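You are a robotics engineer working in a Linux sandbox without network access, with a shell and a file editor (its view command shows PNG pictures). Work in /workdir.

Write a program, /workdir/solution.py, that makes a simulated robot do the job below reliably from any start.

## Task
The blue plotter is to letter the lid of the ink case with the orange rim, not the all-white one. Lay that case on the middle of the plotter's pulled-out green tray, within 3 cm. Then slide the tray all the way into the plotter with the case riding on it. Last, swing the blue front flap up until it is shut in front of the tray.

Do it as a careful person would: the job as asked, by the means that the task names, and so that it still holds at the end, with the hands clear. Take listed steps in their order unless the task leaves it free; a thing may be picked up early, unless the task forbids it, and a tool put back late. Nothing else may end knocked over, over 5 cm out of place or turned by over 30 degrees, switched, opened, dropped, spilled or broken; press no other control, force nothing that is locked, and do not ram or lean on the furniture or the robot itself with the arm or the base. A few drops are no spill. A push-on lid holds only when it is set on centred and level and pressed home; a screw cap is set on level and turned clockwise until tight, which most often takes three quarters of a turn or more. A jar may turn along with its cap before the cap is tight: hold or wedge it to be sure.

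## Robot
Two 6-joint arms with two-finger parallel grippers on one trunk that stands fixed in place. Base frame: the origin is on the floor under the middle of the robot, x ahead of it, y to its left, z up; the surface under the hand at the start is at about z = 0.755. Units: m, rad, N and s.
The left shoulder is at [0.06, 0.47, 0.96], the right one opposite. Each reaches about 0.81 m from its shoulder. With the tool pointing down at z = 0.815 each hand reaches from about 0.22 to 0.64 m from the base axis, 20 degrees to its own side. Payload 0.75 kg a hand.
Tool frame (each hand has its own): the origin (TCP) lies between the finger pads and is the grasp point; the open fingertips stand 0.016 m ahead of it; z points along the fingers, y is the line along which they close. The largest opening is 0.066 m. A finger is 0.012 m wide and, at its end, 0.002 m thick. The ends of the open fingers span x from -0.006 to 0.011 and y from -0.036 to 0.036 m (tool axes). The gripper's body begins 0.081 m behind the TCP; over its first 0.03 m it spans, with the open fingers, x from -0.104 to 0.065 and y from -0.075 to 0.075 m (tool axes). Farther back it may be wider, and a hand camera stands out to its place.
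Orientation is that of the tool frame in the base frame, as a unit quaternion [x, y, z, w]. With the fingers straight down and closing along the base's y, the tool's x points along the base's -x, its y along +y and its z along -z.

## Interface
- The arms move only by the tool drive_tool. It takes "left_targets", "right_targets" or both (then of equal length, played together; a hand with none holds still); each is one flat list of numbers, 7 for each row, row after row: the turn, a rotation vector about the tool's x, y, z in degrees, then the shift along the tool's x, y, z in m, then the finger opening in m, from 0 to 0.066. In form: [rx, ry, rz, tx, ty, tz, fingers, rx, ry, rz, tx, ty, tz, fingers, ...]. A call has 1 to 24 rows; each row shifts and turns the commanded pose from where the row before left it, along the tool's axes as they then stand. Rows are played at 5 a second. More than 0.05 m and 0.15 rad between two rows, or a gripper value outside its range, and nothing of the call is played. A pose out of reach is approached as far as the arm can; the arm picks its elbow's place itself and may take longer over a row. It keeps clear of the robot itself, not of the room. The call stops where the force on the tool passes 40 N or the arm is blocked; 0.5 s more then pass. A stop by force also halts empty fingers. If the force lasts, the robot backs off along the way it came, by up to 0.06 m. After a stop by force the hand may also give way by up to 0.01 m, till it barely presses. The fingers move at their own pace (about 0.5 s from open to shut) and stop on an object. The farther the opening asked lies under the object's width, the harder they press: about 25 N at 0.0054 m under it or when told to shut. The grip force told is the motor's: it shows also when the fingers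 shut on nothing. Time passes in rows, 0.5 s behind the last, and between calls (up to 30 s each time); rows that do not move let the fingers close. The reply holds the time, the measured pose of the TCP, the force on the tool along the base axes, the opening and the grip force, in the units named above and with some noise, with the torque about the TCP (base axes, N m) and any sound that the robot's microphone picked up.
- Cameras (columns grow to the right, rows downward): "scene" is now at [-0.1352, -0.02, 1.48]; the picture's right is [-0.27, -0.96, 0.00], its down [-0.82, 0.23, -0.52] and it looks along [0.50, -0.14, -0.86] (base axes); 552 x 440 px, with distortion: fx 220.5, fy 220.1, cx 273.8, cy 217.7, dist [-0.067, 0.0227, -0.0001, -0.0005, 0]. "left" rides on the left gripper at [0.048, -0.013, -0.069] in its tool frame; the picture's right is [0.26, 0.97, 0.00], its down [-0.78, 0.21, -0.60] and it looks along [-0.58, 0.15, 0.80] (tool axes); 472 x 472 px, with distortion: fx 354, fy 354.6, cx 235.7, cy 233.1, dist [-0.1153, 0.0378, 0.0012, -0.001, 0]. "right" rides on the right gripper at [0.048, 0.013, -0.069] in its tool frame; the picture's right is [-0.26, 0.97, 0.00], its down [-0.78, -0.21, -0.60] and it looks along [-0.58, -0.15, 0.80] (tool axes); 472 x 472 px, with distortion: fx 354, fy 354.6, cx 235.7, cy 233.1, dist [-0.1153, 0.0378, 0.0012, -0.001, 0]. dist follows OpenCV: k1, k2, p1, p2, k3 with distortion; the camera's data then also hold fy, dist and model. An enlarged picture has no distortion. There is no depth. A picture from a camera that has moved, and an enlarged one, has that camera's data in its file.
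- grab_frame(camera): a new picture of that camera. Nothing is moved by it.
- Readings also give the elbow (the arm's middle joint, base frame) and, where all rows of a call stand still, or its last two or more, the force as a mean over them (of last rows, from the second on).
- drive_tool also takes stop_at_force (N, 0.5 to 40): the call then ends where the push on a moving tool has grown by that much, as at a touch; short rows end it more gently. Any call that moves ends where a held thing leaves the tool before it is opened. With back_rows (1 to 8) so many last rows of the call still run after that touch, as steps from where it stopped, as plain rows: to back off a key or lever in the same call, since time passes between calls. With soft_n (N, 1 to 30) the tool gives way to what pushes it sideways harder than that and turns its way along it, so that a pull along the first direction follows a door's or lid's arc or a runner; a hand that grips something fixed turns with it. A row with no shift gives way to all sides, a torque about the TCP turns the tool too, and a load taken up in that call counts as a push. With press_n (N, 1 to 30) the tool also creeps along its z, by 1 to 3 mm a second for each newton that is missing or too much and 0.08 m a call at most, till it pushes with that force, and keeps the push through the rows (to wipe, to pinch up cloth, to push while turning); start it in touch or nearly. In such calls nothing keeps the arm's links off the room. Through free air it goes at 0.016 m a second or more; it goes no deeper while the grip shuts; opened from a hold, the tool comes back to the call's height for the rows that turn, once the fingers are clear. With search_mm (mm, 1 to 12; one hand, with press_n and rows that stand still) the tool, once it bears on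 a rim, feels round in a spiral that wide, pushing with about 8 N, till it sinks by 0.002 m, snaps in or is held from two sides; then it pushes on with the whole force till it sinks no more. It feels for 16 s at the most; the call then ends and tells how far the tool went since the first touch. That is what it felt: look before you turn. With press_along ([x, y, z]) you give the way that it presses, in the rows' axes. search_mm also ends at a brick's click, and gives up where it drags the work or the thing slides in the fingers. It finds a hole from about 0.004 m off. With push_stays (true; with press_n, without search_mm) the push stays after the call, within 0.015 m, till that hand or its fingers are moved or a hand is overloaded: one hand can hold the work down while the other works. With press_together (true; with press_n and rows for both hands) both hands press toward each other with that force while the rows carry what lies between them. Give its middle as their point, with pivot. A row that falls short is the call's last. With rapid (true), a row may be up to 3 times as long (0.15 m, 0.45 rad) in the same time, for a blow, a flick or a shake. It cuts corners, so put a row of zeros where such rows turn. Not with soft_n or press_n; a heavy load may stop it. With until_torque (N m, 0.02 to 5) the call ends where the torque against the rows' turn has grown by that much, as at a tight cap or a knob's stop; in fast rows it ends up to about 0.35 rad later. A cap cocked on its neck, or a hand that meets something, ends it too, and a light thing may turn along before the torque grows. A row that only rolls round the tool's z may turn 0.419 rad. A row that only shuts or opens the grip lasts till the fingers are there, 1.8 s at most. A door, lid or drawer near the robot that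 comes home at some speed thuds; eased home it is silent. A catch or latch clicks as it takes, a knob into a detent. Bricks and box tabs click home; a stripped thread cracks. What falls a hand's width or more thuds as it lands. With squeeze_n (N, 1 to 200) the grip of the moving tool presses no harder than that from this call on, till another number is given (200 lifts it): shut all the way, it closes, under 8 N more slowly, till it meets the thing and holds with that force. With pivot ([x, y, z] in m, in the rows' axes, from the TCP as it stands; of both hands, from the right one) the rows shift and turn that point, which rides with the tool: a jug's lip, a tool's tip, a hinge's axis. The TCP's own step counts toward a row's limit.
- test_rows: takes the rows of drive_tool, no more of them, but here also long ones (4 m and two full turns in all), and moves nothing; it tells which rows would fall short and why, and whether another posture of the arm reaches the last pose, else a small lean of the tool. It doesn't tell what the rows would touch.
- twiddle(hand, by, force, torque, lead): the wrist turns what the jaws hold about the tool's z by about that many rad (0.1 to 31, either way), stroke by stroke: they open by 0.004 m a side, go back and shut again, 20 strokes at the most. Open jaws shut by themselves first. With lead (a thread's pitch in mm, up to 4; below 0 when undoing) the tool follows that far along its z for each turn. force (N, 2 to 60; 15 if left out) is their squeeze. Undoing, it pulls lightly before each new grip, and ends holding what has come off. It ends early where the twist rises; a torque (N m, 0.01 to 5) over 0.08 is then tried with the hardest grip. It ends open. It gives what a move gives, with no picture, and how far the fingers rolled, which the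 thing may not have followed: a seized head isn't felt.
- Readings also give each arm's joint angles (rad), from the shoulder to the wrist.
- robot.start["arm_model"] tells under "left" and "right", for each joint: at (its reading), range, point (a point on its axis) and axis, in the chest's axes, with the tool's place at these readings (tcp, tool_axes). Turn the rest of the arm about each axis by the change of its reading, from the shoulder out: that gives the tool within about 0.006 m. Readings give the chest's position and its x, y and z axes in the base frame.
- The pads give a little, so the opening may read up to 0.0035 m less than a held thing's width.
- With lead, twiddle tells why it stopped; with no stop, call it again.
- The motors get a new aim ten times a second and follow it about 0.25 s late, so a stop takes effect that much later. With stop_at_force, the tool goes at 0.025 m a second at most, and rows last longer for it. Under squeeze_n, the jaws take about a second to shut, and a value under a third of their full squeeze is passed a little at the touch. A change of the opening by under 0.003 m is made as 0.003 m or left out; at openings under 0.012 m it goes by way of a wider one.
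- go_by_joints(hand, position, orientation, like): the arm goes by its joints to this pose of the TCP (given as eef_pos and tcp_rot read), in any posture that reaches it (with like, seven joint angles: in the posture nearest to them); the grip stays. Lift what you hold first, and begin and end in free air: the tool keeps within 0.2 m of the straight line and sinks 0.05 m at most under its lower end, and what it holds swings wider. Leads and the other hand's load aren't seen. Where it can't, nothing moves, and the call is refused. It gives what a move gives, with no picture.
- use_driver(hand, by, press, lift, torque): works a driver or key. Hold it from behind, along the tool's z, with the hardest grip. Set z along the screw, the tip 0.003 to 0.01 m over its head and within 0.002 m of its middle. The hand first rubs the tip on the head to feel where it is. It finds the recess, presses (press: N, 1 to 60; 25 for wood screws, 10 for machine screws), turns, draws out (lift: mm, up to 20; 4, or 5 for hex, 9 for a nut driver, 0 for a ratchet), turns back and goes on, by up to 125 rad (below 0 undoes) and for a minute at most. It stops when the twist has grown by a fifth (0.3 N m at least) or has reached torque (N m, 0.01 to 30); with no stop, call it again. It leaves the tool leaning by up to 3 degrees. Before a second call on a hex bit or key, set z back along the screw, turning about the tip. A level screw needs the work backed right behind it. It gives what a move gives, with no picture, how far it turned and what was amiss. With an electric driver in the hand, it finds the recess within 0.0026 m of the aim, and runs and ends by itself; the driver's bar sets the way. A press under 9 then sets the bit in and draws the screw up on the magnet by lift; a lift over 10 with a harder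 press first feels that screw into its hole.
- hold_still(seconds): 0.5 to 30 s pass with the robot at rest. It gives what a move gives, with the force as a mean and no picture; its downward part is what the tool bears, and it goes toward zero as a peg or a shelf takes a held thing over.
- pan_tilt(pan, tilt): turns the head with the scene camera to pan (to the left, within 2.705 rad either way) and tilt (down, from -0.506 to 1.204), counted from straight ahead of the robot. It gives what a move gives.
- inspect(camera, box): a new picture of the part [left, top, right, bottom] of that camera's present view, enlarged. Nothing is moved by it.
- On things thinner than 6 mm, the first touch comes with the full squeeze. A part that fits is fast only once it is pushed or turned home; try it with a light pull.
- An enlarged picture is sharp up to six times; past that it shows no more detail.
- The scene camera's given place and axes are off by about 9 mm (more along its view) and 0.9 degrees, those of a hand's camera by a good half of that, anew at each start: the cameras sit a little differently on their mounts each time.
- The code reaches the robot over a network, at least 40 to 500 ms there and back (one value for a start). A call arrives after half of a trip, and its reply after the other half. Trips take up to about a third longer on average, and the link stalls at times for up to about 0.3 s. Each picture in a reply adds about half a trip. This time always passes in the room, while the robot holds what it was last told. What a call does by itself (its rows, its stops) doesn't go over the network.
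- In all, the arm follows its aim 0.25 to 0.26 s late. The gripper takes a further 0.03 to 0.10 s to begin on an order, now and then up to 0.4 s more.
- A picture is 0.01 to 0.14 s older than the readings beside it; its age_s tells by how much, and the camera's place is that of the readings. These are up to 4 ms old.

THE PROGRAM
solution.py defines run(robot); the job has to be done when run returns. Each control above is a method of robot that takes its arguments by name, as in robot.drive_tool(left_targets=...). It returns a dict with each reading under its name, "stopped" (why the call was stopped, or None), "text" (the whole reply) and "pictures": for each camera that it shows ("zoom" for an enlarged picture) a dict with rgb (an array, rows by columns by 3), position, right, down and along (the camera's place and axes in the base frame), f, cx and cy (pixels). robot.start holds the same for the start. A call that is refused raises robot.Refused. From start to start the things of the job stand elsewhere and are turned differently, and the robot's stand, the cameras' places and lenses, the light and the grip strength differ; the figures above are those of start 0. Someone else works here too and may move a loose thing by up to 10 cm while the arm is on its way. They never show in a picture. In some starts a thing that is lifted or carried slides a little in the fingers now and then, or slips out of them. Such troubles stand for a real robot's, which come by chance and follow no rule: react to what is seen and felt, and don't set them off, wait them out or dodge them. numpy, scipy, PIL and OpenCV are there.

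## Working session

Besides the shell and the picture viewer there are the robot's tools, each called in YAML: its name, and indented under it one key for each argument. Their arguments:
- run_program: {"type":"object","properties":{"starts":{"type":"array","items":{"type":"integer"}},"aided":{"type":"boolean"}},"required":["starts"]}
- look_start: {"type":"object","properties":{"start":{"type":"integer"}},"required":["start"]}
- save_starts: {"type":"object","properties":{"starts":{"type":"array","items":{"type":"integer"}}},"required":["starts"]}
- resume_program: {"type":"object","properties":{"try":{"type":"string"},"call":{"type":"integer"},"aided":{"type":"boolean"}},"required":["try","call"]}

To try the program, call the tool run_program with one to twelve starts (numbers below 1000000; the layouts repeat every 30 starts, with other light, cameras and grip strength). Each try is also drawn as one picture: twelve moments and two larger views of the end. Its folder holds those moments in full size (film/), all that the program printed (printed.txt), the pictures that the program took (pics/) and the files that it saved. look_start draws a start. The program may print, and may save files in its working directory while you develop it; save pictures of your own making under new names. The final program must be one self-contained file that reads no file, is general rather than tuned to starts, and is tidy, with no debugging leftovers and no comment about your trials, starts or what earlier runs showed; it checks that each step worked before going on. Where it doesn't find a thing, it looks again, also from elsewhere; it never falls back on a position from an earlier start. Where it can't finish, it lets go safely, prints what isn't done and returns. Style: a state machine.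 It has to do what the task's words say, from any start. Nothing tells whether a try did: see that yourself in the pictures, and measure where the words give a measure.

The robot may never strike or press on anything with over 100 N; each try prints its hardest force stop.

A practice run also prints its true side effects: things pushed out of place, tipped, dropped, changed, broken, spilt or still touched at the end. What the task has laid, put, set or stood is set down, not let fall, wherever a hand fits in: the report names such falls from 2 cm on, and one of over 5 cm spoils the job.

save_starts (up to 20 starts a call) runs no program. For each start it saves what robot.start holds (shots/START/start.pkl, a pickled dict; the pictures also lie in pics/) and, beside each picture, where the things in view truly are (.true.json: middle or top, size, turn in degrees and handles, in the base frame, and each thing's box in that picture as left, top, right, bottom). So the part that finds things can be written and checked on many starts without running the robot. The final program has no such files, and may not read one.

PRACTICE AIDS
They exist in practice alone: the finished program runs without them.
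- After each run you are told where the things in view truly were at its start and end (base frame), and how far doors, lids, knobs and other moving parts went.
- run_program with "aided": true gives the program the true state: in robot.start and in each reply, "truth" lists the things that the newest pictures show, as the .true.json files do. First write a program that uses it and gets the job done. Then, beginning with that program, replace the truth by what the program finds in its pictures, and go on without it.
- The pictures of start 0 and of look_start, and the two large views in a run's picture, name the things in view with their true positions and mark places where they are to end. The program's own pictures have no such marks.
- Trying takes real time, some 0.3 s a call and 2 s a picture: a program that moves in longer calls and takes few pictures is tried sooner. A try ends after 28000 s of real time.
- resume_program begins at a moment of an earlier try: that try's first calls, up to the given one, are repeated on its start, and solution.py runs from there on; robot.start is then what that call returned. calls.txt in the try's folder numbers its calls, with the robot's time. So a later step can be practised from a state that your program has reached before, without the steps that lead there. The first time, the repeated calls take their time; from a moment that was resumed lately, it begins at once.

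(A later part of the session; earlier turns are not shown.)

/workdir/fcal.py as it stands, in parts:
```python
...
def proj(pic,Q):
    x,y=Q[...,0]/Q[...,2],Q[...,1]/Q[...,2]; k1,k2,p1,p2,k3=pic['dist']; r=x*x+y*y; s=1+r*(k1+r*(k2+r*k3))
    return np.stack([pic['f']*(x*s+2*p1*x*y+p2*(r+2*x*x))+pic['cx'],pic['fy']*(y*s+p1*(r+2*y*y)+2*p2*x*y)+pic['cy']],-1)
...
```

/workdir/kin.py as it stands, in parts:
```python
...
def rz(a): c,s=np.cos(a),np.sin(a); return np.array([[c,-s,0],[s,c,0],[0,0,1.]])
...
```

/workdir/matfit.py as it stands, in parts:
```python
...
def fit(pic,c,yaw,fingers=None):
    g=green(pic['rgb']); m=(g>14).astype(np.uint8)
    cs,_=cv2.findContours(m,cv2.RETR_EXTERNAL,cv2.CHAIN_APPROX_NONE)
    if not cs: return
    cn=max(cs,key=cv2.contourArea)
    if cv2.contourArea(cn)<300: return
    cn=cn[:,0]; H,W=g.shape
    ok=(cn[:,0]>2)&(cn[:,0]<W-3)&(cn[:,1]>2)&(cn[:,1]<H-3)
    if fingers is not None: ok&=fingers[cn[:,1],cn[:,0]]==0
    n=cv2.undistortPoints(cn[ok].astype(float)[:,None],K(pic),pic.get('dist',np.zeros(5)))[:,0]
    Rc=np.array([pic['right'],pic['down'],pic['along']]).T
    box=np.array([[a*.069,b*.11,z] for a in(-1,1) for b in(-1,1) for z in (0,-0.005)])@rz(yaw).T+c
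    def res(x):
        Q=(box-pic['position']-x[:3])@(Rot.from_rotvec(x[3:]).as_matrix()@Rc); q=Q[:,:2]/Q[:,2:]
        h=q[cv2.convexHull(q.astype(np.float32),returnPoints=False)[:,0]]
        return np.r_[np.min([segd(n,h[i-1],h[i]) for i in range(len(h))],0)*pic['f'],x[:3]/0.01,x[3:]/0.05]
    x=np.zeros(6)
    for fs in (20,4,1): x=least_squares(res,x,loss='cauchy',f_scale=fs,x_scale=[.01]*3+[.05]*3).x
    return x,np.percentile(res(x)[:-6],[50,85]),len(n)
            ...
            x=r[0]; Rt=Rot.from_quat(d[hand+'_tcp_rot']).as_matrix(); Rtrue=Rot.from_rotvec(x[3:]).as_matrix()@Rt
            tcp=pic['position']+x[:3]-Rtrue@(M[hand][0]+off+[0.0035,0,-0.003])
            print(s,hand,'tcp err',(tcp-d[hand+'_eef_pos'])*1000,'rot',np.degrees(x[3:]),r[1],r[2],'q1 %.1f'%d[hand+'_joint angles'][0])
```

View /workdir/v/a.png

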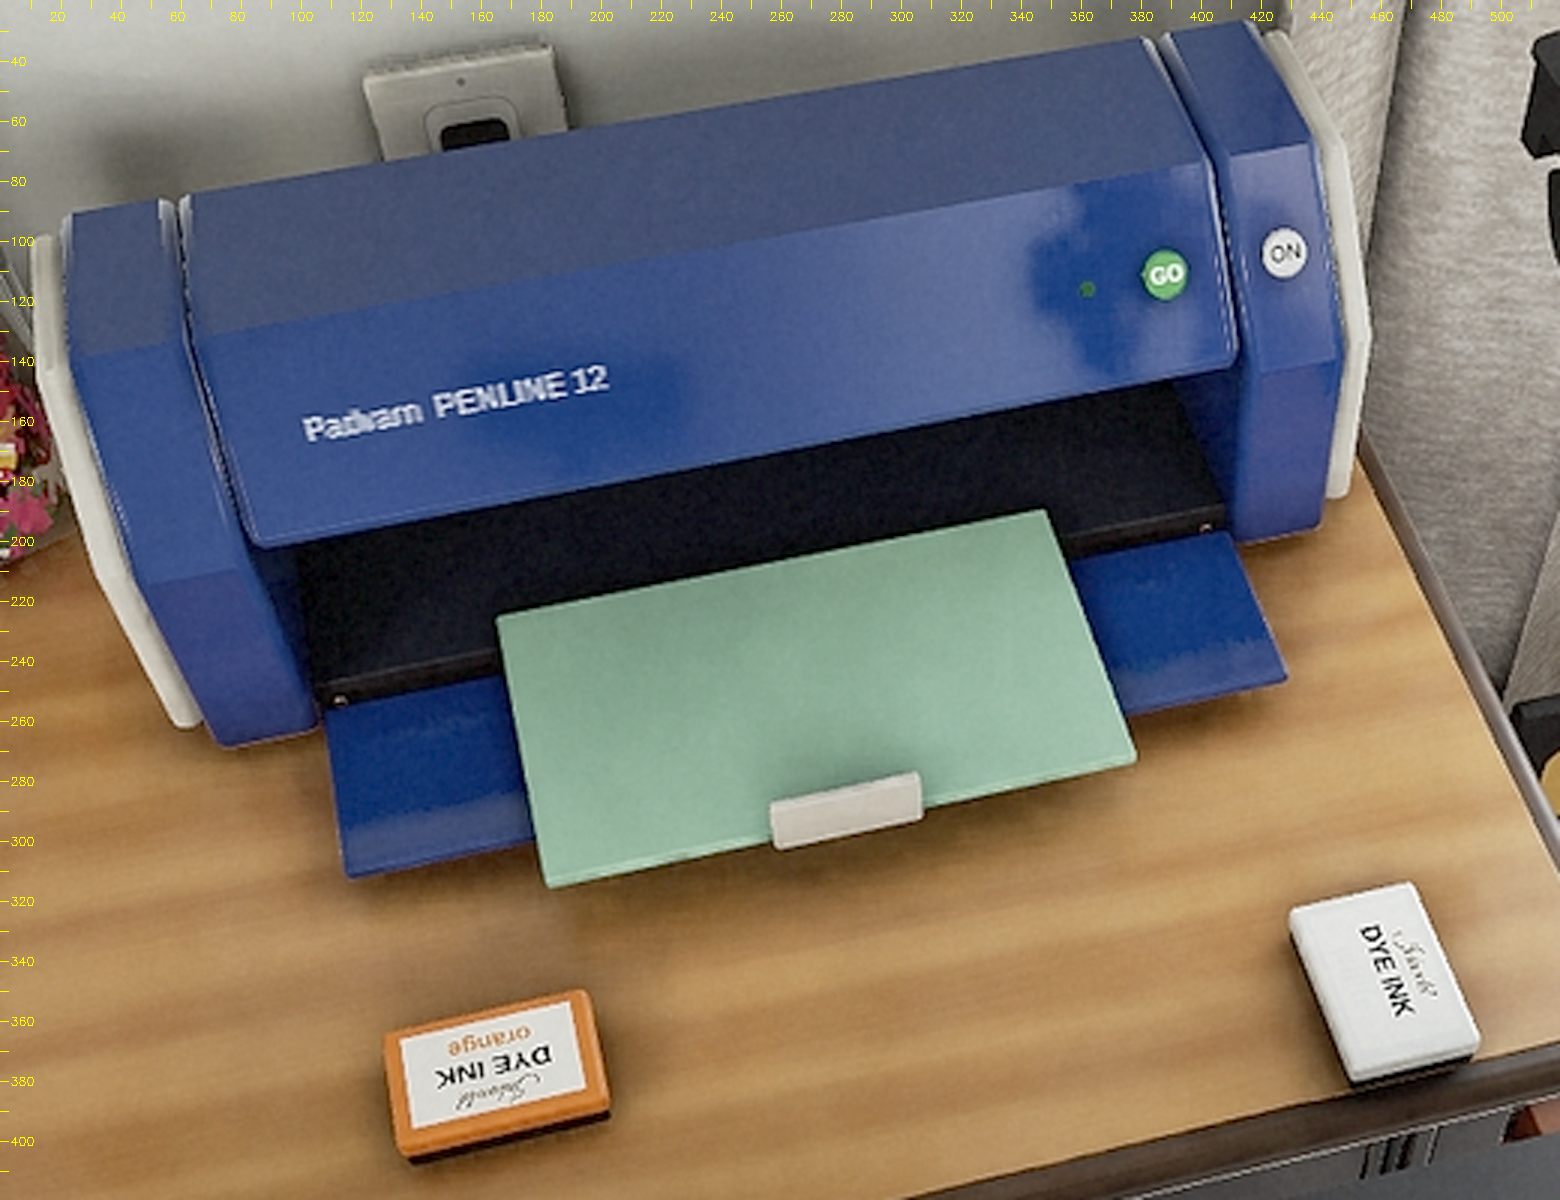

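```bash
cd /workdir && cat > t2.py <<'E'
import pickle,numpy as np
from scipy.optimize import least_squares
from scipy.spatial.transform import Rotation as Rot
np.set_printoptions(precision=4,suppress=True,linewidth=200)
pic=pickle.load(open('runs/004_start0/z1.pkl','rb'))[0]
Rc=np.array([pic['right'],pic['down'],pic['along']]).T
px=lambda X,Y:np.array([X/3-0.5,Y/3+20-0.5])
O=np.array([.48,-.085,0])
names='tw tf tr fw ff lw lh hw hz hlo hu sw sz su bw bu topu topb'.split()
x0=dict(tw=.115,tf=-.072,tr=.072,fw=.19,ff=-.042,lw=.032,lh=.02,hw=.03,hz=.81,hlo=.781,hu=-.078,sw=.19,sz=.86,su=.05,bw=.24,bu=.05,topu=.1,topb=.2)
def pts(m):
    return [([.075,-.172,.897],(1165,274)),([.075,-.222,.897],(1284,252)),
     ([m['tr'],m['tw'],.787],(496,618)),([m['tr'],-m['tw'],.787],(1045,509)),([m['tf'],m['tw'],.781],(546,888)),([m['tf'],-m['tw'],.781],(1137,761)),
     ([m['ff'],m['fw'],.772],(347,879)),([m['ff'],-m['fw'],.772],(1289,681)),([.048,m['fw'],.777],(326,710)),([.048,-m['fw'],.777],(1229,533)),
     ([-.141+m['lh'],.152+m['lw'],.774],(400,1040)),([-.141+m['lh'],.152-m['lw'],.774],(572,1002)),([-.141-m['lh'],.152-m['lw'],.774],(589,1090)),([-.141-m['lh'],.152+m['lw'],.774],(412,1130)),
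     ([-.141+.026,.152+.039,.773],(382,1032)),([-.141+.026,.152-.039,.773],(586,988)),([-.141-.026,.152+.039,.755],(409,1164)),([-.141-.026,.152-.039,.755],(611,1117)),
     ([-.19+.039,-.185+.026,.773],(1288,910)),([-.19+.039,-.185-.026,.773],(1413,881)),([-.19-.039,-.185+.026,.755],(1353,1089)),
     ([m['hu']+.006,m['hw'],m['hz']],(768,802)),([m['hu']+.006,-m['hw'],m['hz']],(918,770)),([m['hu'],m['hw'],m['hlo']],(775,851)),([m['hu'],-m['hw'],m['hlo']],(924,818)),
     ([m['su'],m['sw'],m['sz']],(255,550)),([m['su'],-m['sw'],m['sz']],(1238,364)),
     ([m['bu'],m['bw'],.755],(221,749)),([m['bu'],-m['bw'],.755],(1321,527)),
     ([m['topu'],m['sw'],.923],(200,336)),([m['topu'],-m['sw'],.923],(1205,161)),([m['topb'],m['sw'],.923],(187,195)),([m['topb'],-m['sw'],.923],(1150,37))]
def res(x):
    m=dict(zip(names,x[6:])); o=[]
    for P,q in pts(m):
        Q=(np.array(P)+O-pic['position']-x[:3])@(Rot.from_rotvec(x[3:6]).as_matrix()@Rc)
        o+=list(Q[:2]/Q[2]*pic['f']+[pic['cx'],pic['cy']]-px(*q))
    return np.r_[o,x[:3]/0.02,(m['hlo']-.781)/.003,(m['su']-.05)/0.003]
s=least_squares(res,np.r_[np.zeros(6),[x0[n] for n in names]],x_scale=0.01)
print(s.x[:3],np.degrees(s.x[3:6]),{n:round(float(v),4) for n,v in zip(names,s.x[6:])}); print(np.round(s.fun,1))
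x=s.x
for X,Y,z in ((1560,872,.755),(1362,440,.755),(1540,1045,.755),(900,1198,.755),(1560,1075,.755)):
    d=(Rot.from_rotvec(x[3:6]).as_matrix()@Rc)@np.r_[(px(X,Y)-[pic['cx'],pic['cy']])/pic['f'],1]; c=pic['position']+x[:3]; print(c+d*(z-c[2])/d[2]-O)
E
python3 t2.py
```

```text
[-0.0048 -0.0082 -0.0063] [-0.3037 -1.2458  0.3106] {'tw': 0.1203, 'tf': -0.0706, 'tr': 0.0719, 'fw': 0.1967, 'ff': -0.0383, 'lw': 0.0327, 'lh': 0.0205, 'hw': 0.0301, 'hz': 0.804, 'hlo': 0.7809, 'hu': -0.0763, 'sw': 0.1968, 'sz': 0.867, 'su': 0.0506, 'bw': 0.2458, 'bu': 0.0597, 'topu': 0.1065, 'topb': 0.1915}
[ 0.5  0.5  0.5  0.6  0.2 -0.3  0.6  0.1  0.3 -0.1  0.1  0.1  0.3  0.   0.  -0.1 -0.3  0.4 -0.2 -0.8 -0.3 -0.8 -0.2 -0.8 -0.5 -0.8 -0.3 -0.7 -0.1 -0.3  0.1 -0.8 -0.2  1.9  1.6  1.7  0.2 -1.1  0.
 -0.8 -1.3  1.7 -0.5  0.  -0.1  0.1  0.5 -0.3  0.2  0.1  0.5 -0.2  0.5 -0.  -0.2 -0.1 -0.1  0.2 -0.5  0.1  0.3 -0.2 -0.4  0.5 -1.4  0.2 -0.2 -0.4 -0.3 -0.   0.2]
[-0.1516 -0.2768  0.755 ]
[ 0.109  -0.2831  0.755 ]
[-0.2275 -0.2377  0.755 ]
[-0.2274  0.0164  0.755 ]
[-0.2423 -0.24    0.755 ]
```

```bash
cd /workdir
sed -i 's/a\*.069,b\*.11,z\] for a in(-1,1) for b in(-1,1) for z in (0,-0.005)/a*.0712,b*.12,z] for a in(-1,1) for b in(-1,1) for z in (0,-0.006)/; s/\[0.0035,0,-0.003\]/[0.003,0,-0.001]/; s/m=(g>14)/m=(g>0.5*np.percentile(g[g>14],50) if (g>14).any() else g>14)/' matfit.py && python3 matfit.py; python3 t1.py | head -2
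```

```text
0 left tcp err [ 9.4 -6.2 11.7] rot [ 6.  -5.3  0.7] [0.3 0.7] 361 q1 1.0
0 right tcp err [  22.8    4.8 -166.6] rot [ -3.7 -40.3   2.6] [0.8 3. ] 418 q1 0.6
6 right tcp err [-5.2 -3.2  5.5] rot [0.9 1.1 0.7] [0.3 0.7] 398 q1 0.9
7 left tcp err [  41.   -15.2 -163.9] rot [  9.7 -31.4  -2.7] [1.3 4.3] 383 q1 0.7
9 right tcp err [-2.7 -6.8  6. ] rot [-1.6 -0.1 -2.9] [0.3 0.7] 435 q1 1.0
10 right tcp err [-17.3   3.4  15.4] rot [-3.1 -0.3  1.2] [0.3 9.8] 366 q1 0.2
14 right tcp err [-2.4 -2.9 -0.8] rot [ 1.  -0.2  1.1] [ 0.4 10.5] 428 q1 0.9
17 left tcp err [-5.8 -2.4 10.2] rot [-3.1  3.4  3.6] [0.3 8.8] 357 q1 0.2
18 left tcp err [  32.1  -17.  -169.7] rot [  7.6 -33.   -1.8] [0.8 4. ] 360 q1 0.9
18 right tcp err [-0.9  1.5  1.5] rot [-0.4 -4.2  6.6] [0.3 0.8] 485 q1 0.9
19 right tcp err [-7.8 -1.5  9. ] rot [ 2.3 -0.3  2.9] [0.3 0.8] 424 q1 0.5
21 left tcp err [-1.8 -2.1  5.1] rot [-1.2 -1.   1.5] [0.4 8.1] 360 q1 0.9
21 right tcp err [  80.9   -5.  -256.9] rot [ -9.  -45.2   0.3] [1.1 3.9] 370 q1 1.0
22 left tcp err [-0.8 -1.4  4.8] rot [ 0.1 -0.8  0.8] [0.4 9.3] 377 q1 1.0
23 right tcp err [-6.4 -0.1 -0.9] rot [ 1.1 -4.   0.1] [0.3 0.7] 593 q1 0.2
24 right tcp err [-7.7 -0.7  6.1] rot [ 2.2 -1.6  3.4] [0.3 0.6] 380 q1 0.3
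25 right tcp err [-4.  -3.9  7.4] rot [-2.1 -4.2  7.7] [0.4 0.9] 437 q1 0.5
27 right tcp err [-4.5 -1.3  2.6] rot [-1.  -0.2 -2.7] [0.3 0.8] 537 q1 0.2
h1 [-2.3  2.   3.5] [ 1.  -0.1  1.4] [0.3 0.9]
h2 [-8.3  5.6  1.9] [0.4 0.4 1.8] [ 0.4 38.8]
```

```bash
cd /workdir && cat > t3.py <<'E'
import pickle,json,numpy as np,cv2
from kin import rz
from fcal import proj
ims=[]
def draw(im,pic,P,col):
    Rc=np.array([pic['right'],pic['down'],pic['along']]).T
    for a,b in zip(P[:-1],P[1:]):
        Q=(np.linspace(a,b,40)-pic['position'])@Rc; Q=Q[(Q[:,2]>0.02)&(np.hypot(Q[:,0],Q[:,1])<1.7*Q[:,2])]
        for p in proj(pic,Q): cv2.circle(im,(int(p[0]*1.5),int(p[1]*1.5)),1,col,-1)
def rect(x0,x1,y0,y1,z): return np.array([[x0,y0,z],[x1,y0,z],[x1,y1,z],[x0,y1,z],[x0,y0,z]])
for s,cam in ((0,'scene'),(3,'scene'),(25,'scene'),(13,'scene')):
    d=pickle.load(open(f'shots/{s}/start.pkl','rb')); pic=d['pictures'][cam]
    mat=[t for c in('scene','left','right') for t in json.load(open(f'shots/{s}/pics/000_{c}.true.json'))['things'] if t['name']=='pen plotter mat'][0]
    im=cv2.resize(np.clip(255*(pic['rgb'][:,:,::-1]/255.)**0.6,0,255).astype(np.uint8),None,fx=1.5,fy=1.5)
    draw(im,pic,rect(-0.22,0.17,-0.58,0.58,0.833),(0,255,255))
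    R=rz(np.radians(mat['yaw']+90)); c=np.array(mat['top'][:2]+[0])
    draw(im,pic,rect(-0.243,0.27,-0.295,0.72,0.755)@R.T+c,(0,0,255))
    ims.append(im)
cv2.imwrite('v/a.png',np.vstack([np.hstack(ims[:2]),np.hstack(ims[2:])]))
seen={}
for s in range(30):
    T=[t for c in('scene','left','right') for t in json.load(open(f'shots/{s}/pics/000_{c}.true.json'))['things']]
    mat=[t for t in T if t['name']=='pen plotter mat'][0]; R=rz(np.radians(mat['yaw']+90)); c=np.array(mat['top'][:2]+[0])
    for t in T:
        if 'size' in t and 'centre' in t and 'ink' not in t['name'] and 'posy' not in t['name'] and 'book' not in t['name']:
            p=np.round((np.array(t['centre'])-c)@R,2); seen.setdefault((t['name'],tuple(p.tolist()),tuple(t['size'])),[]).append(s)
for k,v in seen.items(): print(k,len(v))
E
python3 t3.py | head -20
```

```text
('pen plotter', (0.14, 0.0, 0.84), (0.516, 0.17, 0.168)) 48
('jar lid', (0.22, 0.34, 0.93), (0.114, 0.111, 0.04)) 21
('jar lid', (0.16, 0.44, 0.92), (0.114, 0.111, 0.04)) 21
('flower jar', (0.22, 0.34, 0.84), (0.12, 0.117, 0.165)) 15
('mesh magazine file', (0.17, 0.56, 0.92), (0.088, 0.25, 0.33)) 6
('mesh magazine file', (0.17, 0.65, 0.92), (0.088, 0.25, 0.33)) 3
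('flower jar', (0.16, 0.44, 0.83), (0.12, 0.117, 0.15)) 9
('jar lid', (0.15, 0.44, 0.92), (0.114, 0.111, 0.04)) 12
('flower jar', (0.15, 0.44, 0.83), (0.12, 0.117, 0.15)) 6
('pen plotter', (0.13, 0.0, 0.84), (0.516, 0.17, 0.168)) 15
('jar lid', (0.23, 0.34, 0.93), (0.114, 0.111, 0.04)) 9
('flower jar', (0.23, 0.34, 0.84), (0.12, 0.117, 0.165)) 3
('roller embosser', (-0.88, 0.88, 0.82), (0.38, 0.212, 0.158)) 3
```

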